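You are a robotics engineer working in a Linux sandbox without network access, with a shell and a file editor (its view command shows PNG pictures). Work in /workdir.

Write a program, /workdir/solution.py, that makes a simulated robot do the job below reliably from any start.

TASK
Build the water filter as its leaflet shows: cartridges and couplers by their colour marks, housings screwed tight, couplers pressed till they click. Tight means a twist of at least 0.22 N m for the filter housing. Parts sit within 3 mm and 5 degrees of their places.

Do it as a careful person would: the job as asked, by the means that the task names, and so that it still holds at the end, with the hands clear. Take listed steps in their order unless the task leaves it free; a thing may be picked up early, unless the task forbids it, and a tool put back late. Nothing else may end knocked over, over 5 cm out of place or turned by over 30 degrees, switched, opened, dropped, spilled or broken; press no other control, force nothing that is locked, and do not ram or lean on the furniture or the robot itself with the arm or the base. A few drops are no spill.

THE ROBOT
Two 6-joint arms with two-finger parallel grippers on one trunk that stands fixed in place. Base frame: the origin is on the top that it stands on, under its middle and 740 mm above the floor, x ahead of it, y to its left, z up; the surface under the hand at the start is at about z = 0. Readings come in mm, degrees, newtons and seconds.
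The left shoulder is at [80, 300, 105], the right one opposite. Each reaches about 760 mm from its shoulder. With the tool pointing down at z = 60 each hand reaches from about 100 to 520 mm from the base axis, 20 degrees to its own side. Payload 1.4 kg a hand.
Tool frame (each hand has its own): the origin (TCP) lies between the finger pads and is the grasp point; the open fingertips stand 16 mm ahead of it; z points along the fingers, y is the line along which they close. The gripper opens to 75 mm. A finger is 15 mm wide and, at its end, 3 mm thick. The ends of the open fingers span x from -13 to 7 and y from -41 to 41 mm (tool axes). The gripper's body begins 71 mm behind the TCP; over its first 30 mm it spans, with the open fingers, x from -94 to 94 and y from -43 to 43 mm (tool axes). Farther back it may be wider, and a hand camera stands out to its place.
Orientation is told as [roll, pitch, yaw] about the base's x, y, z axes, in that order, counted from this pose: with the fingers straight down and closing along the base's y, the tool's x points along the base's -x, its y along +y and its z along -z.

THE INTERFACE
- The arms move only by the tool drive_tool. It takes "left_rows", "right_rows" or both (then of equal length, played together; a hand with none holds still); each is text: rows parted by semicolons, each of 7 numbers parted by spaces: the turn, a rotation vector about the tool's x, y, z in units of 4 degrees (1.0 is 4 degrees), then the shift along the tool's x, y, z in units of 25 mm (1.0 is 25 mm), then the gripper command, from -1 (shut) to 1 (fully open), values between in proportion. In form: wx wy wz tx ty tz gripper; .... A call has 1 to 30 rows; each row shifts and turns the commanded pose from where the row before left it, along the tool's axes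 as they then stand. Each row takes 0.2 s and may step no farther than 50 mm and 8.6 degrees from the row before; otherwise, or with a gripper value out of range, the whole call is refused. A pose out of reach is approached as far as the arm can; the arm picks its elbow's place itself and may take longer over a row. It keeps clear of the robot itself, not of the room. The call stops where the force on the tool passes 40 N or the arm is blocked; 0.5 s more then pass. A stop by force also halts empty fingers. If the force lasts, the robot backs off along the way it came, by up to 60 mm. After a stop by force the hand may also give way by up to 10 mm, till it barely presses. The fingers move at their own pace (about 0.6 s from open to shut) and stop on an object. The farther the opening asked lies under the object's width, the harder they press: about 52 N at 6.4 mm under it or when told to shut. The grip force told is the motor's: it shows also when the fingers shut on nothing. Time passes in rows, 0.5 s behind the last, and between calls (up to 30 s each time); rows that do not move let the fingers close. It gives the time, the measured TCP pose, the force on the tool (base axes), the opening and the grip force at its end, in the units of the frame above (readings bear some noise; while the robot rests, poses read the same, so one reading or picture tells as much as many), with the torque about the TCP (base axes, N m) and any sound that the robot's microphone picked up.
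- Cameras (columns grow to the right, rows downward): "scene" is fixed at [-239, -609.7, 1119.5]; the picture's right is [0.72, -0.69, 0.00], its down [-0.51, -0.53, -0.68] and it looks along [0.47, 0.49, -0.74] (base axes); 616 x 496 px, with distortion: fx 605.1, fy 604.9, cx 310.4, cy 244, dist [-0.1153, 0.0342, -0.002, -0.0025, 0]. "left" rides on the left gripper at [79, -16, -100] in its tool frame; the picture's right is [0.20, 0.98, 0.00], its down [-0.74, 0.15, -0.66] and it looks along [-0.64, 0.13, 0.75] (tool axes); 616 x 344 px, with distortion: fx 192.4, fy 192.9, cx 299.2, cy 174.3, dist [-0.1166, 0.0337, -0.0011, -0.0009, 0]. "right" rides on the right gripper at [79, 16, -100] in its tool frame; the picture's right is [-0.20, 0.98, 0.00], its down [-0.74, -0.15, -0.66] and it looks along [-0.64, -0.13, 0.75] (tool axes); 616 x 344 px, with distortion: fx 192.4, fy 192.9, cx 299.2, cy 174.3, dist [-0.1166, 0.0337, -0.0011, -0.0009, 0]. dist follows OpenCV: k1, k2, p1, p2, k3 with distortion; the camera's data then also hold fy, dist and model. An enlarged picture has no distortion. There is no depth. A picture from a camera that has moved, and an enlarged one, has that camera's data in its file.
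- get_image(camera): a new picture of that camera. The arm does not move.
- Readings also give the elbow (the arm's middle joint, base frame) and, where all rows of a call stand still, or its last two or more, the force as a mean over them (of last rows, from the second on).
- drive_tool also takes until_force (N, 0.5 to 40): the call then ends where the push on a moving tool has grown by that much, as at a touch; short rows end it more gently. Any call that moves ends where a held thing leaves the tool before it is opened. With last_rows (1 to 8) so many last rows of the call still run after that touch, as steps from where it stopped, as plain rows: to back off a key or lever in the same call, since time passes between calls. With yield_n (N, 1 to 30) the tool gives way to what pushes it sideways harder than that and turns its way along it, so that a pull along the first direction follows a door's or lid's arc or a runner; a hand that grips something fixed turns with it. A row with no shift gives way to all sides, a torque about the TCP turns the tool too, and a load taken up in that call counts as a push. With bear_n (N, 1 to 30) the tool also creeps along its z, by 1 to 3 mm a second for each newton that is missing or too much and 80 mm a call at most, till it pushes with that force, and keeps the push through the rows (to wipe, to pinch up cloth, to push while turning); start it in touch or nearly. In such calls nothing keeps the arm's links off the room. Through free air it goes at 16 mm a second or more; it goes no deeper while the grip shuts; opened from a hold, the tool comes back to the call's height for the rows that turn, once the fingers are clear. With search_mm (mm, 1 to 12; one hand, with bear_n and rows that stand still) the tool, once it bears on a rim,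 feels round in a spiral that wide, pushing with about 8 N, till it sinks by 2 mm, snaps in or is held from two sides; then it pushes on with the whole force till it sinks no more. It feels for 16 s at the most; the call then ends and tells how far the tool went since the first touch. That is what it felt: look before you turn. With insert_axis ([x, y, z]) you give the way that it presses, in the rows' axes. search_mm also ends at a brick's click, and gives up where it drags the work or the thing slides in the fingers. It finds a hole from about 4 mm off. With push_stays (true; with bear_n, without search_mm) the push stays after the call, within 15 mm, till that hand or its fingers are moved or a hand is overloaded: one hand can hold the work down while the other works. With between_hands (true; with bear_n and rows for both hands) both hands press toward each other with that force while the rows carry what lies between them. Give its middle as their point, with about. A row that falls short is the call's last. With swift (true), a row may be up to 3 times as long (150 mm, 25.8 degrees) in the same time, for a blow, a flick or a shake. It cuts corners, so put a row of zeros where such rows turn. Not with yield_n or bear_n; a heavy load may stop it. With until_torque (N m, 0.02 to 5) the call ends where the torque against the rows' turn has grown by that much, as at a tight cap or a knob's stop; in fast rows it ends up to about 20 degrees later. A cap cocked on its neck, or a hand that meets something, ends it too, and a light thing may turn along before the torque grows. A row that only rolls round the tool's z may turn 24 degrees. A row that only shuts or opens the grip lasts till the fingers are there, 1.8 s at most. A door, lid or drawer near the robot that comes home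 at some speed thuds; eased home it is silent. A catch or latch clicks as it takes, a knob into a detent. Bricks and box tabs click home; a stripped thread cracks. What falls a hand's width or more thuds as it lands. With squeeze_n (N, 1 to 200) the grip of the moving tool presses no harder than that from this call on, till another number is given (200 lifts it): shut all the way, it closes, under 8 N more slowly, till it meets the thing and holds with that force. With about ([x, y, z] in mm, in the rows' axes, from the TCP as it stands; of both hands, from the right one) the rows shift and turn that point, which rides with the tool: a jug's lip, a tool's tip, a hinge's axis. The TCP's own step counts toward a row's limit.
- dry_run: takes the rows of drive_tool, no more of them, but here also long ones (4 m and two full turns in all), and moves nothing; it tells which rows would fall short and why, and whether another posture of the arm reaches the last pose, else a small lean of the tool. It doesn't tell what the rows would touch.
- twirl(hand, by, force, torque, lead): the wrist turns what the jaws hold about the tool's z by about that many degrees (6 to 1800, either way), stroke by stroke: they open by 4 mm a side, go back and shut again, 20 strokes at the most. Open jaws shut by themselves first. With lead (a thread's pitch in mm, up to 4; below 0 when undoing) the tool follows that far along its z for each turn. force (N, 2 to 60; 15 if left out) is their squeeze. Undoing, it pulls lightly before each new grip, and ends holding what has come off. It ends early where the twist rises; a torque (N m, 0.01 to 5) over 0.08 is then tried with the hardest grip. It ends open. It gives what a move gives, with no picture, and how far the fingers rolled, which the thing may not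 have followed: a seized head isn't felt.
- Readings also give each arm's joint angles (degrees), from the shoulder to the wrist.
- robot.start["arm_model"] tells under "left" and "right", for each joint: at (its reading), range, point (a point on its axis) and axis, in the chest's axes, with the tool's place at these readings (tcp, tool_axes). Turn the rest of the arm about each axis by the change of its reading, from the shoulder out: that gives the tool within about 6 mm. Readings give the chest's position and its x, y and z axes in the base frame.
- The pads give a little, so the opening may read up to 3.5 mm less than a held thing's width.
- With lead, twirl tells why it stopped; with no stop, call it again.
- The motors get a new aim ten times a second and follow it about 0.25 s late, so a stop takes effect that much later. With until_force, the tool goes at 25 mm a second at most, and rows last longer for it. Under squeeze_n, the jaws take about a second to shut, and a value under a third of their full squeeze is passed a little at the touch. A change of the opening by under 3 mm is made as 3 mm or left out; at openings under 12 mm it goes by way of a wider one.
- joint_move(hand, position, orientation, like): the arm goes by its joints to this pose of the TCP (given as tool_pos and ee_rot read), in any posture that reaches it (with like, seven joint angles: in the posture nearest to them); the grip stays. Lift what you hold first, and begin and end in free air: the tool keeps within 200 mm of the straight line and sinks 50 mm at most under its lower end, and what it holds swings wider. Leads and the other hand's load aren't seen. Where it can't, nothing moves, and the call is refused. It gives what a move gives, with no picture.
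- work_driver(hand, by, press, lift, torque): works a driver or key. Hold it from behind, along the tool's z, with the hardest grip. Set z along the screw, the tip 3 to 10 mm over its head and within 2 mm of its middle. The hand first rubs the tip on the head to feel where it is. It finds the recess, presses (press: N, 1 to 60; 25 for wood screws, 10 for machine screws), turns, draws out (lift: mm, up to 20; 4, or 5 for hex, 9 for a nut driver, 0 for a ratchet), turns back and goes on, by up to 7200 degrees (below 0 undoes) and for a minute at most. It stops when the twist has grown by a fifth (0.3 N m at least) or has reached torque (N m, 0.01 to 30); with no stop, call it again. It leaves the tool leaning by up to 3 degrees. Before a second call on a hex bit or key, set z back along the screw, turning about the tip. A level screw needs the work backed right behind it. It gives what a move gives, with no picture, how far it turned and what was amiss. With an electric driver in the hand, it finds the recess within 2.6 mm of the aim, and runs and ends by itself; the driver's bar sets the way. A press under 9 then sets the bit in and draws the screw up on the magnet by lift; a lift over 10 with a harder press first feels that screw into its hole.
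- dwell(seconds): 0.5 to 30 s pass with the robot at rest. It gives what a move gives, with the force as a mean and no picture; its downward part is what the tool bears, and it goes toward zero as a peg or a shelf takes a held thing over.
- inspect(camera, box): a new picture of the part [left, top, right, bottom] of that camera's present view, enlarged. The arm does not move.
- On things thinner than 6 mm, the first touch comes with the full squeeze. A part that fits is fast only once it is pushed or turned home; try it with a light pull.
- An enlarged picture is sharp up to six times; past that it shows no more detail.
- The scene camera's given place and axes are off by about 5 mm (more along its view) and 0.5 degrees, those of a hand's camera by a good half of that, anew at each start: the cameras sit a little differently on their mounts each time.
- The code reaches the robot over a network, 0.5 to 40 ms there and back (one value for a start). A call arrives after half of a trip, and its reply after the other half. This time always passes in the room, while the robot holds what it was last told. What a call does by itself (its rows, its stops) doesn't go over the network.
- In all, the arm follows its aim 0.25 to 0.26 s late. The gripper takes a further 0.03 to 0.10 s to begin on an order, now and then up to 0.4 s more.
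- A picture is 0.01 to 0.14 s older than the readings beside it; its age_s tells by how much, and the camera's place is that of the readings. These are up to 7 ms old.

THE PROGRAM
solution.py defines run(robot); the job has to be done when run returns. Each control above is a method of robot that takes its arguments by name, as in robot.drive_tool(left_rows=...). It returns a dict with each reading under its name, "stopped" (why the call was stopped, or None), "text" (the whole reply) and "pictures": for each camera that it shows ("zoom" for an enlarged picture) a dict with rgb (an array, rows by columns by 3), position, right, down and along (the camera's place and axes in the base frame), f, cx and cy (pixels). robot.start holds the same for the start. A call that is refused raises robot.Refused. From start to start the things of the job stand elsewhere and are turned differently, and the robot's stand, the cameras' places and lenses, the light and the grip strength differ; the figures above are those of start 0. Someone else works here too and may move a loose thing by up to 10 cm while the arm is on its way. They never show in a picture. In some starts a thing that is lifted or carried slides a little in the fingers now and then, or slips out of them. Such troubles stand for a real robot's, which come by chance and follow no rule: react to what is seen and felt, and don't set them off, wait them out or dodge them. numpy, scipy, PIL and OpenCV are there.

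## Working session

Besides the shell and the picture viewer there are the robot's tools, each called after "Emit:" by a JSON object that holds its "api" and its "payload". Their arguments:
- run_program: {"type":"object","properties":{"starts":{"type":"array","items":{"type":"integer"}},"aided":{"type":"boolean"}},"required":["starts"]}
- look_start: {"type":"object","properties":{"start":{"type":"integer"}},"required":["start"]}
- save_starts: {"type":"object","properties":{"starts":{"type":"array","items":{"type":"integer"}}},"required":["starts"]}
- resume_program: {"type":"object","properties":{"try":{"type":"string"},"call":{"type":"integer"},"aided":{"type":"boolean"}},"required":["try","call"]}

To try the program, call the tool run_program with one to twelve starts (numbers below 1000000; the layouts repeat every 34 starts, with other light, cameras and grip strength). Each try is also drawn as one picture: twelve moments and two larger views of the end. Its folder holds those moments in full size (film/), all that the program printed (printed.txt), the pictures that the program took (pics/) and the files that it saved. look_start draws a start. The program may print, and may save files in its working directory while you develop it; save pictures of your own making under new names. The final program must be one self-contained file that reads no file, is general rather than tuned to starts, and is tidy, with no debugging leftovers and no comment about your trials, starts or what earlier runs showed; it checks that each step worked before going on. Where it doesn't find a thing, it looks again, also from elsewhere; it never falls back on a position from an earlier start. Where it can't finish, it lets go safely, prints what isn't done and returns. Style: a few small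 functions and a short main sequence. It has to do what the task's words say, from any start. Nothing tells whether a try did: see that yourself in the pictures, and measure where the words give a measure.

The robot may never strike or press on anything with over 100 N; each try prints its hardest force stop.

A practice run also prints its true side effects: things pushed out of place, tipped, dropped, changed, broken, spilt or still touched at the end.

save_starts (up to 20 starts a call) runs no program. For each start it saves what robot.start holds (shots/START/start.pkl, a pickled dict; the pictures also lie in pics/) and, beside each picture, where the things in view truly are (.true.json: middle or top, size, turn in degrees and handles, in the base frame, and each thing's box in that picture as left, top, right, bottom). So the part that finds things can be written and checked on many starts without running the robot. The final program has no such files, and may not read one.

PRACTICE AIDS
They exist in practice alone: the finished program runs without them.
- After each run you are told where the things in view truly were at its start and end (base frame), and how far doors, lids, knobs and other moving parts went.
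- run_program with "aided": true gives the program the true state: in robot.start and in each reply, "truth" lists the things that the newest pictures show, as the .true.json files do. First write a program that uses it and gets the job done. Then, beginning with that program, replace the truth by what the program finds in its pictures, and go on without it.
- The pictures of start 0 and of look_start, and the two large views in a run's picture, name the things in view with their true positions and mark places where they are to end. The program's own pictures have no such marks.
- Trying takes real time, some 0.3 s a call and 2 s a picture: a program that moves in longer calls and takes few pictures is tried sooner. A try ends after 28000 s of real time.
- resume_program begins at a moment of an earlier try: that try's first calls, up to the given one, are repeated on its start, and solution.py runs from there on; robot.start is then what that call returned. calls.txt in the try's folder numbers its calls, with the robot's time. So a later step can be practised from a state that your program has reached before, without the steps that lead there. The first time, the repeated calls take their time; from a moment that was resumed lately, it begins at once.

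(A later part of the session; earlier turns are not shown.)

```bash
cd /workdir; cat src/1_geometry.py src/2_things.py
```

```text
"""Builds the water filter: seal rings, cartridges, housings, couplers.

Things are found by fitting the outlines of simple solids to the pictures. The
arms are calibrated against the filter base, and every grasp and insertion is
aimed from a close look of the hand's own camera. Units: mm, degrees, N.
"""
import collections
import contextlib
import itertools
import re

import cv2
import numpy as np
from numpy.linalg import inv, norm
from scipy.optimize import least_squares
from scipy.spatial import ConvexHull
from scipy.spatial.distance import cdist
from scipy.spatial.transform import Rotation


class Trouble(Exception):
    """A step did not work out."""


# ---------------------------------------------------------------- geometry

def pose(axes, origin=(0, 0, 0)):
    T = np.eye(4)
    T[:3, :3], T[:3, 3] = axes, origin
    return T


def shift(x=0, y=0, z=0):
    return pose(np.eye(3), (x, y, z))


def turn(x=0, y=0, z=0):
    return pose(Rotation.from_rotvec((x, y, z), degrees=True).as_matrix())


def twist(v):
    return shift(*v[:3]) @ turn(*v[3:])


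def around(point, motion):
    return shift(*point) @ motion @ shift(*np.negative(point))


def apply(T, points):
    return np.asarray(points, float) @ T[:3, :3].T + T[:3, 3]


def unit(v):
    return v / np.maximum(norm(v, axis=-1, keepdims=True), 1e-9)


def gap(A, B):
    """Shift and rotation vector from pose A to pose B."""
    rotation = Rotation.from_matrix(B[:3, :3] @ A[:3, :3].T)
    return np.r_[B[:3, 3] - A[:3, 3], rotation.as_rotvec(degrees=True)]


def line(A, B, steps):
    """Poses from just after A to B."""
    return [around(A[:3, 3], twist(gap(A, B) * t)) @ A for t in np.arange(1, steps + 1) / steps]


def lean(A, B):
    """Angle between the z axes of two poses."""
    return np.degrees(np.arccos(np.clip(A[:3, 2] @ B[:3, 2], -1, 1)))


def aligned(T, like):
    """The pose T, turned about its z axis to be as near as can be to another."""
    return T @ turn(z=heading(inv(T) @ like))


def heading(T):
    return np.degrees(np.arctan2(T[1, 0], T[0, 0]))


def circle(count):
    angle = np.arange(count) * 2 * np.pi / count
    return np.c_[np.cos(angle), np.sin(angle), 0 * angle]


def spaced(a, b, spacing):
    count = int(np.clip(norm(b - a) / spacing, 1, 150))
    return a + np.outer((np.arange(count) + 0.5) / count, b - a)


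class Tube:
    """A cylinder along z, solid or hollow."""

    def __init__(self, z0, z1, outer, colour=None, inner=0, x=0, y=0):
        self.z0, self.z1, self.outer, self.inner, self.colour = z0, z1, outer, inner, colour
        self.at = np.array([x, y, 0.0])
        self.points = np.vstack([self.at + outer * circle(12) + (0, 0, z) for z in (z0, z1)])

    def silhouette(self, eye, spacing):
        """Rows of point, tangent and outward direction."""
        eye, rows = eye - self.at, []
        for radius, side in [(self.outer, 1), (self.inner, -1)][:1 + (self.inner > 0)]:
            out = circle(int(np.clip(2 * np.pi * radius / spacing, 10, 150)))
            for z, up in ((self.z0, -1), (self.z1, 1)):
                u = out[(side * (out @ eye - radius) > 0) != ((eye[2] - z) * up > 0)]
                rows.append(np.c_[self.at + radius * u + (0, 0, z), -u[:, 1], u[:, 0], u[:, 2], side * u + (0, 0, up)])
        for side in (-1, 1) if norm(eye[:2]) > self.outer else ():
            angle = np.arctan2(eye[1], eye[0]) + side * np.arccos(self.outer / norm(eye[:2]))
            u = np.array([np.cos(angle), np.sin(angle), 0])
            foot = self.at + self.outer * u
            points = spaced(foot + (0, 0, self.z0), foot + (0, 0, self.z1), spacing)
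            rows.append(np.c_[points, np.tile([0, 0, 1, *u], (len(points), 1))])
        return np.vstack(rows)

    def hides(self, points, eye, slack=0.3):
        p, d = points - self.at, eye - points + 1e-9
        ends = (self.z0 + slack - p[:, 2]) / d[:, 2], (self.z1 - slack - p[:, 2]) / d[:, 2]
        first, last = np.maximum(np.minimum(*ends), 0), np.minimum(np.maximum(*ends), 1)
        nearest = np.clip(-(p * d)[:, :2].sum(1) / (d * d)[:, :2].sum(1), first, last)
        a, b, c = (np.hypot(p[:, 0] + t * d[:, 0], p[:, 1] + t * d[:, 1]) for t in (nearest, first, last))
        return (first < last) & (a < self.outer - slack) & (np.maximum(b, c) > self.inner + slack)

    def distance(self, points):
        x, y, z = (points - self.at).T
        side, end = np.hypot(x, y) - self.outer, np.maximum(self.z0 - z, z - self.z1)
        return np.where((side > 0) & (end > 0), np.hypot(side, end), np.maximum(side, end))


class Glass(Tube):
    """A clear cylinder; only its sides show."""

    def silhouette(self, eye, spacing):
        rows = super().silhouette(eye, spacing)
        return rows[rows[:, 5] > 0.9]

    def hides(self, points, eye):
        return np.zeros(len(points), bool)


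class Hull:
    """A convex solid."""

    def __init__(self, points, colour=None):
        hull = ConvexHull(points)
        self.points, self.colour, self.facets = hull.points, colour, hull.equations
        self.planes = np.unique(hull.equations.round(5), axis=0)
        self.edges = np.array([(i, j, *np.delete(hull.simplices[i], k))
                               for (i, k), j in np.ndenumerate(hull.neighbors) if i < j])

    def silhouette(self, eye, spacing):
        front, rows = self.facets @ np.r_[eye, 1] > 0, [np.zeros((0, 9))]
        for i, j, a, b in self.edges[front[self.edges[:, 0]] != front[self.edges[:, 1]]]:
            a, b = self.points[[a, b]]
            points = spaced(a, b, spacing)
            out = self.facets[i, :3] + self.facets[j, :3]
            rows.append(np.c_[points, np.tile([*unit(b - a), *out], (len(points), 1))])
        return np.vstack(rows)

    def hides(self, points, eye, slack=0.3):
        rate = (eye - points) @ self.planes[:, :3].T + 1e-9
        t = -(points @ self.planes[:, :3].T + self.planes[:, 3] + slack) / rate
        return np.where(rate < 0, t, 0).max(1).clip(0) < np.where(rate > 0, t, 1).min(1).clip(None, 1)

    def distance(self, points):
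        return (points @ self.planes[:, :3].T + self.planes[:, 3]).max(1)


class Balls:
    """A cluster of balls, given as rows of x, y, z and radius."""

    def __init__(self, balls):
        self.centres, self.radii, self.colour = balls[:, :3], balls[:, 3], None
        self.points = np.vstack([self.centres + side * balls[:, 3:] for side in (-1, 1)])

    def hides(self, points, eye):
        ways, offsets = unit(points - eye), self.centres - eye
        along = np.minimum(ways @ offsets.T, norm(points - eye, axis=1)[:, None])
        return ((offsets ** 2).sum(1) - 2 * along * (ways @ offsets.T) + along ** 2 < self.radii ** 2).any(1)

    def distance(self, points):
        return (cdist(points, self.centres) - self.radii).min(1)


def box(xs, ys, zs, colour=None, bevel=0):
    corners = np.array(list(itertools.product(xs, ys, zs)), float)
    inward = np.sign(corners.mean(0) - corners) * bevel
    return Hull(np.vstack([corners + inward * keep for keep in 1 - np.eye(3)]) if bevel else corners, colour)


class Thing:
    """A rigid group of solids, with its pose once it is known."""

    spread = (30, 30, 1.5, 0.5, 0.5, 6)      # how far a fit may shift and turn it

    def __init__(self, name, solids, T=None):
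        self.name, self.solids, self.T = name, solids, T
        self.points = np.vstack([s.points for s in solids])
        self.middle = (self.points.min(0) + self.points.max(0)) / 2
        self.size = norm(self.points - self.middle, axis=1).max()

    def at(self, T):
        """A copy in another pose."""
        other = object.__new__(type(self))
        other.__dict__.update(self.__dict__, T=T)
        return other

    @property
    def centre(self):
        return apply(self.T, self.middle)

    @property
    def cloud(self):
        return apply(self.T, self.points)

    @property
    def bounds(self):
        return self.cloud.min(0) - 1, self.cloud.max(0) + 1

    def distance(self, points):
        local = apply(inv(self.T), points)
        return np.min([s.distance(local) for s in self.solids], axis=0)

    def hides(self, points, eye, colour=None):
        """Which lines from the points to the eye cross a solid (of that colour)?"""
        hidden = np.zeros(len(points), bool)
        near = norm(np.cross(unit(points - eye), self.centre - eye), axis=1) < self.size * 1.05
        if near.any():
            back = inv(self.T)
            local, eye = apply(back, points[near]), apply(back, eye)
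            for solid in self.solids:
                if colour in (None, solid.colour):
                    hidden[near] |= solid.hides(local, eye)
        return hidden


# -------------------------------------------------------------- the things

BOARD_TOP = 9
REST_TOP = 21
BASE_TOP = 40.5
NECKS = (0, -85, 85)                        # along the base
NIPPLES = {'blue': -148, 'red': 148}
RESTS = (-85, 0, 85)                        # of the rings, along the board
CARTRIDGES = ('white', 'black', 'orange')


class Part(Thing):
    """A loose round part; z runs from its lower end up its axis."""

    def __init__(self, kind, colour, solids):
        super().__init__(f'{colour} {kind}', solids)
        self.kind, self.colour = kind, colour
        self.radius, self.length = self.points[:, 0].max(), self.points[:, 2].max()
        self.balls = np.array([(*s.outer * 0.8 * way[:2], z, s.outer * 0.25 + 1) for s in solids for way in circle(8)
                               for z in np.linspace(s.z0, s.z1, int((s.z1 - s.z0) / 25) + 2)[:-1]]
                              + [(0, 0, self.length - 3, 8)])
        self.lost = True        # its place is not known, or no longer
        self.seat = None        # its pose on the base, once it sits there
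        self.fast = False       # it is caught by its thread or its catch

    @property
    def upright(self):
        return self.T[2, 2] > 0.9

    @property
    def spread(self):
        return (30, 30, 3, 0.5, 0.5, 1) if self.upright else (30, 30, 3, 4, 4, 15)


def make_parts():
    rings = [Part('ring', 'black', [Tube(0.2, 2.8, 28.5, 'black', 25)]) for _ in NECKS]
    cartridges = [Part('cartridge', c, [Tube(0, 5.5, 19, c), Tube(5.5, 89.5, 18.5, c), Tube(89.5, 95, 19, c)])
                  for c in CARTRIDGES]
    housings = [Part('housing', 'white', [Tube(0, 14, 28.4, 'white', 24.9), Glass(14, 98, 28, 'any'),
                                          Tube(98, 104, 28.6, 'white'), Tube(104, 110, 22.3, 'white'),
                                          Tube(110, 127.8, 18.6, 'white')]) for _ in NECKS]
    couplers = [Part('coupler', c, [Tube(0, 22, 12.3, c), Tube(22, 32, 11, 'grey'), Tube(35.4, 52.8, 5.3, 'brass')])
                for c in NIPPLES]
    return rings + cartridges + housings + couplers


def make_base():
    """x runs from the blue nipple to the red one; z = 0 is the top face."""
    solids = [box((-168, 168), (-48, 48), (-30, 0), 'steel', 1.7)]
    for x in NECKS:
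        solids += [Tube(0, 11.7, 24.3, 'white', 21, x), Tube(0, 18.5, 5.45, 'white', 0, x),
                   box((x - 22, x + 22), (-44, -34), (0, 0.2), 'mark')]
    for colour, x in NIPPLES.items():
        solids += [Tube(0, 3.7, 13, colour, 0, x), Tube(3.7, 22.7, 5.75, 'brass', 0, x)]
    return Thing('base', solids)


def make_board():
    """x runs along the board, y away from the robot."""
    corners = [(x * (410 - inset), y * (168 - inset), z) for x in (-1, 1) for y in (-1, 1)
               for z, inset in ((0, 3), (BOARD_TOP, 0))]       # the foot is lost in shadow
    return Thing('board', [Hull(corners, 'wood')])


def make_fittings():
    """The mat, the ring rests and the pegs, in the board's axes."""
    solids = [box((-176, 176), (-32, 82), (BOARD_TOP, 11))]
    solids += [box((x - 32, x + 32), (-117, -93), (BOARD_TOP, 23)) for x in RESTS]
    solids += [Tube(BOARD_TOP, 24, 5.5, None, 0, x, y) for x, y in ((-255, 10), (-255, -90), (-310, 110))]
    return Thing('fittings', solids)


def make_leaflet():
    """It stands like a tent; its front edge lies along x."""
    return Thing('leaflet', [Hull([(x, y, z) for x in (-210, 210) for y, z in ((0, 0), (145.5, 263.5), (190, 0))], 'white')])


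def make_stand():
    """The robot's trunk and the feet of its arms."""
    return Thing('stand', [Tube(0, 130, 62), Tube(130, 700, 60, None, 0, -35, 0)]
                 + [Tube(0, 140, 60, None, 0, 60, y) for y in (-300, 300)], np.eye(4))
```

```bash
cd /workdir; cat src/3_vision.py
```

```text
# ------------------------------------------------------------------ vision

WOOD = np.array([170.0, 140.0, 96.0])
HUES = {'white': ((.345, .335, .32), .06), 'grey': ((.34, .33, .33), .05), 'wood': ((.42, .345, .235), .065),
        'orange': ((.59, .35, .06), .14), 'brass': ((.55, .385, .065), .14), 'red': ((.72, .15, .13), .22),
        'blue': ((.10, .28, .62), .16), 'steel': ((.25, .335, .415), .08)}
SHADES = {'black': (65, 1.2, 25), 'dark': (115, 2.5, 45)}
PLAIN = {'any': 0.6, 'white': 0.6, 'grey': 0.4, 'black': 0.3}       # what an edge counts without its colour


def soft_step(x):
    return 0.5 + 0.5 * np.tanh(x)


def likeness(colour, rgb):
    """How much pixels look like a colour, from 0 to 1."""
    if colour == 'any':
        return np.zeros(rgb.shape[:-1], np.float32)
    if colour == 'mark':
        return 1 - likeness('steel', rgb)
    bright = rgb.mean(-1)
    if colour in SHADES:
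        level, purity, softness = SHADES[colour]
        return soft_step((level - bright - purity * np.ptp(rgb, axis=-1)) / softness)
    hue, tolerance = HUES[colour]
    off = norm(rgb / (3 * bright[..., None] + 1) - np.float32(hue), axis=-1)
    level = np.clip((bright - 45) / 170, 0, 1) if colour == 'white' else soft_step((bright - 35) / 12)
    return soft_step((tolerance - off) / (0.4 * tolerance)) * level


def colour_gain(rgb):
    """Factors that bring the board in a picture to its usual colour."""
    pixels = rgb.reshape(-1, 3).astype(np.float32)
    r, g, b = np.log(pixels + 6).T
    wooden = (r - b > 0.35) & (r - b < 0.9) & (r - g > 0.05) & (g - b > 0.2) & (pixels[:, 0] > 70)
    return WOOD / np.median(pixels[wooden], axis=0) if wooden.mean() > 0.02 else np.ones(3)


def camera_pose(picture):
    axes = np.c_[picture['right'], picture['down'], picture['along']]
    return pose(Rotation.from_matrix(axes).as_matrix(), picture['position'])


class View:
    """A picture without distortion, its camera's pose, and what stands in front."""

    def __init__(self, rgb, f, centre, T, screens=()):
        self.rgb, self.f, self.middle, self.T, self.screens = rgb, f, np.array(centre), T, list(screens)
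        self.eye, self.maps = T[:3, 3], {}

    def project(self, points):
        local = (points - self.eye) @ self.T[:3, :3]
        return local[..., :2] / np.maximum(local[..., 2:], 1) * self.f + self.middle

    def ray(self, pixel):
        return self.T[:3, :3] @ np.r_[(pixel - self.middle) / self.f, 1]

    def shows(self, pixels, border=3):
        return ((pixels > border) & (pixels < np.array(self.rgb.shape[1::-1]) - 1 - border)).all(-1)

    def scale(self, point):
        """mm per pixel at a point."""
        return max((point - self.eye) @ self.T[:3, 2], 30) / self.f

    def within(self, T):
        """The same view, told in the axes of a pose."""
        return View(self.rgb, self.f, self.middle, inv(T) @ self.T, [s.at(inv(T) @ s.T) for s in self.screens])

    def shrunk(self, factor):
        if factor > 0.9:
            return self
        rgb = cv2.resize(self.rgb, None, fx=factor, fy=factor, interpolation=cv2.INTER_AREA)
        return View(rgb, self.f * factor, (self.middle + 0.5) * factor - 0.5, self.T, self.screens)

    def edge_maps(self, colour):
        """For 16 outward directions, how well each pixel suits an outline of that colour."""
        if colour not in self.maps:
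            like = cv2.GaussianBlur(likeness(colour, self.rgb), (0, 0), 0.7)
            dy, dx = np.gradient(like)
            size = np.hypot(dx, dy) + 1e-6
            maps = [np.maximum(-(dx * c + dy * s) / size, 0) ** 6 * size / (size + 0.05) for c, s, _ in circle(16)]
            self.maps[colour] = np.array([cv2.GaussianBlur(cv2.dilate(m.astype('f4'), np.ones((3, 3))), (0, 0), 0.8)
                                          for m in maps])
        return self.maps[colour]


def outline(view, thing, others=(), step=4):
    """The visible outline (points, pixels, outward normals, colours), and how many points are hidden."""
    eye = apply(inv(thing.T), view.eye)
    solids = [s for s in thing.solids if s.colour]
    rows = [s.silhouette(eye, step * norm(eye - s.points.mean(0)) / view.f) for s in solids]
    colours = np.repeat([s.colour for s in solids], [len(r) for r in rows])
    rows, axes = np.vstack(rows), thing.T[:3, :3].T
    points, along, out = apply(thing.T, rows[:, :3]), rows[:, 3:6] @ axes, rows[:, 6:] @ axes
    out = unit(np.cross(along, points - view.eye)) * np.sign((np.cross(along, points - view.eye) * out).sum(1))[:, None]
    pixels = view.project(points)
    normals = unit(view.project(points + 0.01 * along) - pixels)[:, ::-1] * (1, -1)
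    normals *= np.sign(((view.project(points + 0.01 * out) - pixels) * normals).sum(1))[:, None]
    own = ~thing.hides(points, view.eye)
    behind = view.eye + 4 * (points + out * max(0.8, 1.5 * view.scale(thing.centre)) - view.eye)
    for colour in set(colours):
        same = own & (colours == colour)
        own[same] = ~thing.hides(behind[same], view.eye, colour)
    keep = own & view.shows(pixels) & ((points - view.eye) @ view.T[:3, 2] > 20)
    for other in others:
        if other.name != 'board':
            keep[keep] = ~other.hides(points[keep], view.eye)
    return points[keep], pixels[keep], normals[keep], colours[keep], own.sum() - keep.sum()



def match_edges(view, pixels, normals, colours, reach):
    """For each outline pixel: how far off the likeliest edge lies, and its strength."""
    steps = np.arange(-reach - 3, reach + 4)
    probe = pixels[:, None] + normals[:, None] * steps[:, None]
    across = normals[:, None, ::-1] * (1, -1)
    strips = np.array([cv2.remap(view.rgb, np.float32(probe + k * across), None, cv2.INTER_LINEAR,
                                 borderMode=cv2.BORDER_REPLICATE) for k in (-2, -1, 0, 1, 2)])
    rgb = strips.mean(0)
    slope, like = norm(np.gradient(rgb, axis=1), axis=2), np.zeros(rgb.shape[:2])
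    askew = norm(strips[3:].mean(0) - strips[:2].mean(0), axis=2)[:, 3:-3] / 3
    for colour in set(colours):
        like[colours == colour] = likeness(colour, rgb[colours == colour])
    before, here, after = slope[:, 2:-4], slope[:, 3:-3], slope[:, 4:-2]
    inside, outside = like[:, 1:-5], like[:, 5:-1]
    suits = np.clip(3 * (inside - outside) / (inside + 0.2), [[PLAIN.get(colour, 0)] for colour in colours], 1)
    strength = suits * here ** 2 / (here ** 2 + (3 * askew) ** 2 + 9) * (here >= np.maximum(before, after))
    best = np.arange(len(pixels)), (strength * np.exp(-0.5 * (steps[3:-3] / reach) ** 2)).argmax(1)
    bend = before[best] - 2 * here[best] + after[best] - 1e-6
    return steps[3:-3][best[1]] + np.clip(0.5 * (before - after)[best] / bend, -0.5, 0.5), strength[best]



def full_marks(thing, colours, hidden):
    return np.where(colours == 'any', 0.3, 1).sum() + (0.1 if thing.name == 'base' else 0.4) * hidden


def fit(view, thing, spread, others=(), reaches=(6, 4, 3, 2, 2), pixel=0.45):
    """Refines a thing's pose within a spread (x, y, z, three turns); gives it and a score from 0 to 1.

    The edges are looked for within so many pixels, each of at least so many mm."""
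    x, centre, start, prior = np.zeros(6), thing.centre, thing.T, 1 / np.square(np.array(spread, float))
    view = view.shrunk(view.scale(centre) / pixel)
    for reach in reaches:
        points, pixels, normals, colours, hidden = outline(view, thing, [*others, *view.screens])
        if len(points) < 12:
            return thing, 0
        offsets, strength = match_edges(view, pixels, normals, colours, reach)
        local = apply(inv(thing.T), points)
        for _ in range(3):
            points = apply(thing.T, local)
            now = view.project(points)
            errors = ((now - pixels) * normals).sum(1) - offsets
            depth = (points - view.eye) @ view.T[:3, 2]
            slope = np.c_[normals * view.f, -((now - view.middle) * normals).sum(1)] / depth[:, None] @ view.T[:3, :3].T
            J = np.c_[slope, np.radians(np.cross(points - thing.centre, slope))]
            weights = strength / (1 + (2 * errors / reach) ** 2) ** 2
            x -= np.linalg.solve(J.T * weights @ J + np.diag(prior), J.T @ (weights * errors) + prior * x)
            thing = thing.at(around(centre, twist(x)) @ start)
    return thing, (strength * np.exp(-0.5 * (errors / 1.2) ** 2)).sum() / (full_marks(thing, colours, hidden) + 15)


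def slide(view, thing, reach, others=()):
    """Slides a thing by up to reach to where its outline suits best; gives the score and the thing."""
    _, pixels, normals, colours, hidden = outline(view, thing, others, max(2, thing.size / view.scale(thing.centre) / 14))
    if len(pixels) < 10:
        return 0, thing
    span = int(reach / view.scale(thing.centre)) + 1
    steps = np.arange(-span, span + 1)
    height, width = view.rgb.shape[:2]
    columns = np.clip(np.rint(pixels[:, :1]).astype(int) + steps, 0, width - 1)
    rows = np.clip(np.rint(pixels[:, 1:]).astype(int) + steps, 0, height - 1)
    ways = np.rint(np.arctan2(normals[:, 1], normals[:, 0]) * 8 / np.pi).astype(int) % 16
    votes = sum(view.edge_maps(c)[w].take(r, 0).take(k, 1) for c, w, r, k in zip(colours, ways, rows, columns))
    row, column = np.unravel_index(votes.argmax(), votes.shape)
    ray = view.ray(view.project(thing.centre) + steps[[column, row]])
    stiff = ray * (1, 1, (reach / 10) ** 2)         # the longer the slide, the more level
    place = view.eye + ray * (stiff @ (thing.centre - view.eye)) / (stiff @ ray)
    return votes.max() / (full_marks(thing, colours, hidden) + 8), thing.at(shift(*place - thing.centre) @ thing.T)


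def best_slides(view, guesses, reach, others=(), pixel=2.0):
    coarse = view.shrunk(np.median([view.scale(g.centre) for g in guesses]) / pixel)
    return sorted((slide(coarse, g, reach, others) for g in guesses), key=lambda found: -found[0])


def search(view, guesses, reach, others=(), tries=4, spread=None):
    """The best fit that starts from any of the guesses; gives the thing and its score."""
    pixel = np.clip(guesses[0].size / 35, 0.9, 2.5)
    starts = best_slides(view, guesses, reach, [*others, *view.screens] if len(guesses) < 10 else (), pixel)[:tries]
    fits = []
    for _, thing in starts:
        free = spread or thing.spread
        fits.append(fit(view, fit(view, thing, free, others, (7, 5, 4, 3), pixel / 1.5)[0], free, others))
    return max(fits, key=lambda found: found[1])


def along_sight(T, eye, rise):
    """A pose that looks the same from the eye, but lies higher."""
    ray = T[:3, 3] - eye
    return shift(*ray * rise / ray[2]) @ T


def standing(part, x, y, floor):
    return part.at(shift(x, y, floor))


def lying(part, x, y, floor, angle):
    return part.at(shift(x, y, floor + part.radius) @ turn(z=angle) @ turn(y=90) @ shift(z=-part.length / 2))
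```

```bash
cd /workdir; cat src/4_arm.py
```

```text
# ---------------------------------------------------------- arms and cameras

LOW = np.array([-148, -88, 2, -88, 2, -118])
HIGH = np.array([173, 118, 175, 88, 178, 118])
FRICTION = np.array([0.45, 1.25, 1.1, 1.1, 1.0, 0.9])     # how far a moving joint trails its aim
SCATTER = np.array([0.12, 0.2, 0.2, 0.17, 0.13, 0.15])    # and how unsure that is
STIFFNESS = np.radians([80, 80, 80, 10, 10, 10])          # N m per degree
SUBSETS = np.array(list(itertools.product((0, 1), repeat=6))[1:])
ALOFT = np.array([-10, -5, 40, 30, 90, 0.0])              # in these an arm swings clear of everything
DOWN = np.diag([-1.0, 1, -1, 1])
OPEN = 75
UPPER_ARM = 5                                             # how many balls fill it
FINGER = np.array([(4, 1, 14, 2), (-3, 1, 14, 2), (4, 2, 6, 3), (-10, 2, 6, 3), (3, 3, -4, 4), (-8, 3, -4, 4),
                   (-19, 2, -5, 4), (1, 4, -16, 7), (-12, 4, -16, 7), (-26, 3, -16, 6), (-2, 7, -32, 10),
                   (-20, 6, -32, 9), (-37, 4, -32, 7), (-5, 12, -52, 15), (-30, 10, -52, 14), (-55, 7, -52, 12),
                   (-80, 6, -62, 12)], float)                # balls: x, y, z, radius


def hinge(axis, angle):
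    """Poses turned about a coordinate axis."""
    T, i, j = np.tile(np.eye(4), np.shape(angle) + (1, 1)), (axis + 1) % 3, (axis + 2) % 3
    T[..., i, i] = T[..., j, j] = np.cos(np.radians(angle))
    T[..., j, i] = np.sin(np.radians(angle))
    T[..., i, j] = -T[..., j, i]
    return T


def links(side, q):
    """Poses of the six links and the tool."""
    q = np.moveaxis(q, -1, 0)
    return list(itertools.accumulate([
        shift(60, 300 * side, 105) @ hinge(2, -side * q[0]), shift(20) @ hinge(1, q[1]), shift(z=264) @ hinge(1, q[2]),
        shift(-60, 0, 245) @ hinge(1, q[3]), shift(z=74) @ hinge(0, side * (90 - q[4])), hinge(2, -side * q[5]),
        shift(44, 0, 166)], np.matmul))


def joints(side, T):
    """Joint angles for tool poses; NaN where there are none."""
    x, y, z, _ = np.moveaxis(T @ (-44, 0, -166, 1) - (60, 300 * side, 105, 0), -1, 0)
    swing = np.arctan2(y, x)
    R = hinge(2, -np.degrees(swing)) @ T
    pitch = np.arctan2(R[..., 0, 2], R[..., 2, 2])
    out, up, forearm = np.hypot(x, y) - 20 - 74 * np.sin(pitch), z - 74 * np.cos(pitch), np.hypot(60, 245)
    cosine = (out ** 2 + up ** 2 - 264 ** 2 - forearm ** 2) / (2 * 264 * forearm)
    bend = np.arccos(np.where(abs(cosine) < 1, cosine, np.nan))
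    shoulder = np.arctan2(out, up) - np.arctan2(forearm * np.sin(bend), 264 + forearm * np.cos(bend))
    elbow = bend + np.arctan2(60, 245)
    return np.degrees(np.stack([-side * swing, shoulder, elbow, (pitch - shoulder - elbow + np.pi) % (2 * np.pi) - np.pi,
                                np.pi / 2 + side * np.arcsin(R[..., 1, 2].clip(-1, 1)),
                                -side * np.arctan2(R[..., 1, 0], R[..., 1, 1])], -1))


def leeway(q):
    """Degrees left to the nearest joint limit or a stretched elbow; negative out of reach."""
    return np.nan_to_num(np.minimum(np.minimum(q - LOW, HIGH - q).min(-1), (q[..., 2] - 24) / 2), nan=-1)


def moved(T, balls):
    """Balls (x, y, z, radius) carried by one pose or by many."""
    centres = balls[:, :3] @ np.swapaxes(T[..., :3, :3], -1, -2) + T[..., None, :3, 3]
    return np.concatenate([centres, np.broadcast_to(balls[:, 3:], centres[..., :1].shape)], -1)


def finger_balls(opening):
    return np.vstack([(FINGER + (0, opening / 2, 0, 0)) * (1, side, 1, 1) for side in (-1, 1)])


def make_fingers(opening):
    sections = ((16, -5.7, 2.3), (-10, -25.5, 6.4), (-45, -49, 20.6), (-58, -94, 27))       # z, x, thickness
    return Thing('fingers', [
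        Hull([(x, side * (opening / 2 + y), z) for z, back, thick in sections[i:i + 2]
              for x, y in ((7, 0.2), (back, 0.2), (7, thick), (-5.7, thick))], 'dark' if i < 2 else None)
        for side in (-1, 1) for i in range(3)] + [box((-94, 7), (-45, 45), (-90, -62))], np.eye(4))


class Camera:
    """Takes enlarged pictures; fix turns the camera's reported place into its true one."""

    def __init__(self, robot, name):
        self.robot, self.name, self.lens = robot, name, robot.start['pictures'][name]
        self.size = np.array(self.lens['rgb'].shape[1::-1])
        self.T, self.fix, self.gain = camera_pose(self.lens), np.eye(4), colour_gain(self.lens['rgb'])

    def pixels(self, points, T=None):
        local = moved(inv(self.fix @ self.T if T is None else T), np.c_[points, np.zeros(len(points))])
        flat = local[..., :2] / np.maximum(local[..., 2:3], 1)
        square = np.minimum((flat ** 2).sum(-1, keepdims=True), 4)
        k1, k2 = self.lens['dist'][:2]
        return flat * (1 + k1 * square + k2 * square ** 2) * self.lens['f'] + (self.lens['cx'], self.lens['cy'])

    def covers(self, points, T=None):
        pixels = self.pixels(points, T)
        return ((pixels > 4) & (pixels < self.size - 4)).all(-1)

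    def look(self, points, margin, screens=()):
        """A view of the points and of a margin around them."""
        pixels = self.pixels((points[:, None] + margin * np.vstack([np.eye(3), -np.eye(3)])).reshape(-1, 3))
        low, high = np.clip([pixels.min(0), pixels.max(0)], 0, self.size)
        half = np.maximum(high - low, self.size / 6) / 2
        middle = np.clip((low + high) / 2, half, self.size - half)
        box = np.rint([*middle - half, *middle + half]).astype(int).tolist()
        picture = self.robot.inspect(camera=self.name, box=box)['pictures']['zoom']
        return View(np.float32(picture['rgb'] * self.gain), picture['f'], (picture['cx'], picture['cy']),
                    self.fix @ camera_pose(picture), screens)


class Arm:
    """One arm. Joint angles are as read; poses are true ones, as far as it is calibrated."""

    def __init__(self, robot, name, side):
        self.robot, self.name, self.side, self.camera = robot, name, side, Camera(robot, name)
        self.errors = np.zeros((4, 6))              # of the mount, the joints, their backlash, the flange
        self.lens = np.eye(4)                       # error of the camera's place on the hand
        self.lag = np.array([-FRICTION, FRICTION])  # when moving down, and up
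        self.clicks = 0                             # how many it has heard
        self.aim, self.width = joints(side, self.read(robot.start)), OPEN
        self.q, self.play = self.aim, np.zeros(6)
        self.held, self.hold = None, None           # a part, and its pose in the tool's axes
        self.grasp, self.source = None, None        # how it was meant to be held, and the pose it was taken from
        self.parked = False
        self.mount = inv(self.read(robot.start)) @ self.camera.T
        self.palm = np.array([(x, y, -84, 17) for x in (-80, -55, -30, -5) for y in (-30, 0, 30)]
                             + [(-44, 0, z, 36) for z in (-112, -138)] + [(-44, 0, -166, 44)]
                             + [(x, -side * x / 5.3, -122, 15) for x in (5, 30, 55)] + [(85, -16 * side, -112, 23)], float)
        self.note(robot.start)

    def read(self, reply):
        axes = Rotation.from_euler('xyz', reply[f'{self.name}_ee_rot'], degrees=True).as_matrix()
        return pose(axes, reply[f'{self.name}_tool_pos']) @ DOWN

    def note(self, reply):
        reading = self.read(reply)
        rounded, exact = np.delete(reply[f'{self.name}_joint angles'], 2), joints(self.side, reading)
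        before, self.q = self.q, exact if norm(exact - rounded) < 1 else rounded
        self.reply, self.opening = reply, reply[f'{self.name}_opening']
        for sign in ((self.q - before) / 0.2, 2 * (self.aim - self.q) / FRICTION):
            self.play = np.where(abs(sign) > 1, np.sign(sign), self.play)       # the side that the backlash is on
        self.T = self.pose(self.q, self.play)
        self.camera.T, self.camera.fix = reading @ self.mount, self.T @ self.lens @ inv(reading)

    def pose(self, q, play=0, errors=None):
        mount, offsets, backlash, flange = self.errors if errors is None else errors
        foot = around((60, 300 * self.side, 105), twist(mount))
        return foot @ links(self.side, q + offsets + backlash * play)[-1] @ twist(flange)

    def solve(self, T, play=0):
        mount, offsets, backlash, flange = self.errors
        foot = around((60, 300 * self.side, 105), twist(mount))
        return joints(self.side, inv(foot) @ T @ inv(twist(flange))) - offsets - backlash * play

    def adjust(self, samples, seen):
        """Fits the errors to views (joints, play, pose from the hand) of a known pose; gives the misfit."""
        usual = np.array([(12, 12, 6, 1.5, 1.5, 2), [3] * 6, [0.3] * 6, (5, 5, 5, 2, 2, 2)])

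        def misfit(x):
            gaps = [gap(self.pose(q, play, x.reshape(4, 6) * usual) @ self.lens @ T, seen) for q, play, T in samples]
            return np.r_[np.ravel(gaps * np.array([1, 1, 1, 4, 4, 4])), x]

        result = least_squares(misfit, (self.errors / usual).ravel(), loss='soft_l1', f_scale=2)
        self.errors = result.x.reshape(4, 6) * usual
        self.note(self.reply)
        return np.median(norm(result.fun[:-24].reshape(-1, 6)[:, :3], axis=1))

    def finger_offset(self):
        """Where the hand's camera sees the fingers, from where they should be."""
        fingers = make_fingers(self.opening)
        view = self.camera.look(apply(self.T, fingers.points[fingers.points[:, 2] > -20]), 14).within(self.T)
        view.screens = []
        return fit(view, fingers, (3, 3, 3, 0.1, 0.1, 0.1), (), (28, 20, 14, 10, 7, 5, 3, 3), 0.1)[0].T[:3, 3]

    def balls(self, q, opening, loaded=False):
        """Balls that fill the arm and its hand, and with loaded what that holds."""
        _, upper, fore, wrist, *_ = links(self.side, q + self.errors[1])
        load = [moved(self.hold, self.held.balls)] if loaded and self.held else []
        return np.concatenate([
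            moved(self.pose(q), np.vstack([finger_balls(opening), self.palm, *load])),
            moved(wrist, np.array([(0, 0, 0, 46), (0, 0, 37, 42)])),
            moved(fore, np.array([(-15, 0, 0, 55)] + [(-60, 0, z, 40) for z in range(20, 221, 40)])),
            moved(upper, np.array([(0, 0, z, 48) for z in range(48, 241, 48)]))], -2)

    @property
    def body(self):
        return Thing(f'{self.name} arm', [Balls(self.balls(self.q, self.opening))], np.eye(4))

    def look(self, points, margin):
        self.note(self.robot.dwell(seconds=0.5))
        return self.camera.look(points, margin, [make_fingers(self.opening).at(self.T)])

    def rows(self, aims):
        """The rows that lead through these joint aims, and the aim after each."""
        path = [self.aim]
        for aim in aims:
            step = gap(*links(self.side, np.array([path[-1], aim]))[-1])
            path += list(np.linspace(path[-1], aim, int(max(norm(step[:3]) / 44, norm(step[3:]) / 7.6)) + 2)[1:])
        poses = links(self.side, np.array(path))[-1]
        steps = [gap(np.eye(4), step) for step in inv(poses[:-1]) @ poses[1:]]
        grip = 2 * self.width / OPEN - 1
        return [' '.join(f'{v:.4f}' for v in (*s[3:] / 4, *s[:3] / 25, grip)) for s in steps], path[1:]

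    def send(self, aims, give=5, **options):
        """Plays the aims; gives why it was stopped, if it was. A joint may give way by so many degrees."""
        rows, path = self.rows(aims)
        for i in range(0, len(rows), 30):
            reply = self.robot.drive_tool(**{f'{self.name}_rows': ';'.join(rows[i:i + 30])}, **options)
            self.aim = path[i:i + 30][-1]
            self.note(reply)
            self.clicks += bool(re.search('heard:.*(snap|click)', reply['text']))
            if reply['stopped']:
                self.aim = self.q
                return reply['stopped']
            if abs(self.aim - self.q).max() > give:
                self.jump(self.q)
                return 'it fell short'

    def jump(self, q):
        """Goes by the joints; this also makes the robot's aim known again."""
        T = links(self.side, q)[-1] @ DOWN
        angles = Rotation.from_matrix(T[:3, :3]).as_euler('xyz', degrees=True)
        self.aim = q
        self.note(self.robot.joint_move(hand=self.name, position=T[:3, 3].tolist(), orientation=angles.tolist(),
                                        like=np.insert(q, 2, 0).tolist()))

    def resync(self):
        """The robot's aim drifts a little over many rows; this sets it anew."""
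        with contextlib.suppress(self.robot.Refused):
            self.jump(self.aim)

    def rise(self):
        """Lifts the hand from where it starts to above the things."""
        goal = around(self.T[:3, 3], turn(y=-22)) @ self.T
        self.send(self.solve(np.array(line(self.T, shift(z=120) @ goal, 8))))
        self.resync()

    def follow(self, path, **options):
        """Runs along joint angles, each joint led by as much as friction holds it back."""
        reached, lead, aims = self.q, self.aim - self.q, []
        for q in path:
            moving = abs(q - reached) > 0.05
            lead = np.where(moving, np.where(q > reached, self.lag[1], self.lag[0]), lead)
            reached = np.where(moving, q, reached)
            aims.append(reached + lead)
        return self.send(aims, **options)

    def sweep(self, path):
        """A quick move through free air."""
        poses = self.pose(path)
        steps = np.array([gap(a, b) for a, b in zip(poses, poses[1:])])
        clock = np.r_[0, np.cumsum(np.maximum(norm(steps[:, :3], axis=1) / 32, norm(steps[:, 3:], axis=1) / 6))]
        times = clock[-1] * np.sin(np.linspace(0, np.pi / 2, int(clock[-1] * 1.3) + 4)[1:]) ** 1.5
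        self.check(self.follow(np.array([np.interp(times, clock, angles) for angles in path.T]).T))

    def swing(self, q):
        """Turns about the shoulder with the arm drawn in."""
        corners = np.array([self.q, (self.q[0], *ALOFT[1:]), (q[0], *ALOFT[1:]), q])
        self.sweep(np.linspace(corners[:-1], corners[1:], 10, axis=1).reshape(-1, 6))

    def glide(self, T, step=12, **options):
        """A straight move that slows down at its end; gives why it was stopped."""
        way = gap(self.T, T)
        count = int(max(norm(way[:3]), 4 * norm(way[3:])) / step * 1.4) + 3
        poses = [around(self.T[:3, 3], twist(way * t)) @ self.T for t in np.sin(np.linspace(0, np.pi / 2, count + 1)[1:])]
        path = self.solve(np.array(poses), np.sign(self.solve(T) - self.q))
        if leeway(path).min() < 0:
            raise Trouble(f'out of reach of the {self.name} arm')
        return self.follow(path, **options)

    def settle(self, T, within=0.8, point=(0, 0, 0), tries=8):
        """Brings the tool to a pose, and above all a point that rides with it; gives how far off it was.

        Joints stick and slip, so each try moves only those that do more good than harm."""
        def miss(A):
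            return gap(A @ shift(*point), T @ shift(*point)) * (1, 1, 0.35, 0.45, 0.45, 0.3)

        if (before := norm(miss(self.T))) > 6:
            self.check(self.glide(T))
            self.relax()
        for _ in range(tries):
            if norm(error := miss(self.T)) < within:
                break
            J = np.array([error - miss(A) for A in self.pose(self.q + np.eye(6), self.play)]).T
            steps = np.linalg.pinv(J * SUBSETS[:, None]) @ error
            costs = ((steps @ J.T - error) ** 2).sum(1) + SUBSETS @ ((J * SCATTER) ** 2).sum(0)
            self.nudge(steps[costs.argmin()] * SUBSETS[costs.argmin()])
        return before

    def nudge(self, step):
        """Turns joints by a little, with a run-up, and learns how far they trail their aims."""
        moving, up, joint, goal = step != 0, (step > 0).astype(int), np.arange(6), self.q + step
        rest = goal + self.lag.mean(0)
        run_up = np.where(moving & (abs(step) < 0.5), goal - 0.5 * np.sign(step) + self.lag[1 - up, joint], rest - step)
        aim = np.where(moving, goal + self.lag[up, joint], rest)
        self.check(self.send([run_up, *np.linspace(run_up, aim, 4), aim, rest]))
        self.lag[up, joint] += moving * (goal - self.q - 0.5 * np.clip(goal - self.q, -0.6, 0.6))
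        self.lag = np.clip(self.lag, np.outer((-3, -0.3), FRICTION), np.outer((0.3, 3), FRICTION))

    def relax(self):
        """Stays where it is, without pushing."""
        self.send(np.linspace(self.aim, self.q + self.lag.mean(0), 3)[1:], give=20)

    def yielding(self, q):
        """How far each joint gives way to an upward push of 1 N on the tool."""
        return np.degrees((self.pose(q + 0.01 * np.eye(6)) - self.pose(q))[:, 2, 3] / 10) / STIFFNESS

    def felt(self, reading):
        return np.array(self.reply[f'{self.name}_{reading}'])

    def tipped(self, q, height):
        """Joint angles that raise the tool by the shoulder alone, which keeps it from wandering aside."""
        step = np.eye(6)[1]
        return q + step * height / (self.pose(q + step) - self.pose(q))[2, 3]

    def above(self, T, height):
        return self.pose(self.tipped(self.solve(T), height))

    def dip(self, depth, **options):
        return self.follow(np.linspace(self.q, self.tipped(self.q, -depth), int(abs(depth) / 2) + 3)[1:], **options)

    def withdraw(self, T):
        """Goes straight toward a pose, as well as the joints allow."""
        path = np.clip(self.solve(np.array(line(self.T, T, 8))), LOW + 1, HIGH - 1)
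        self.check(self.follow(path[leeway(path) > 0]))

    def check(self, stopped):
        if stopped:
            raise Trouble(f'the {self.name} arm was stopped: {stopped}')

    def grip(self, width, squeeze=200):
        self.width = width
        self.send([self.aim] * 3, squeeze_n=squeeze)
```

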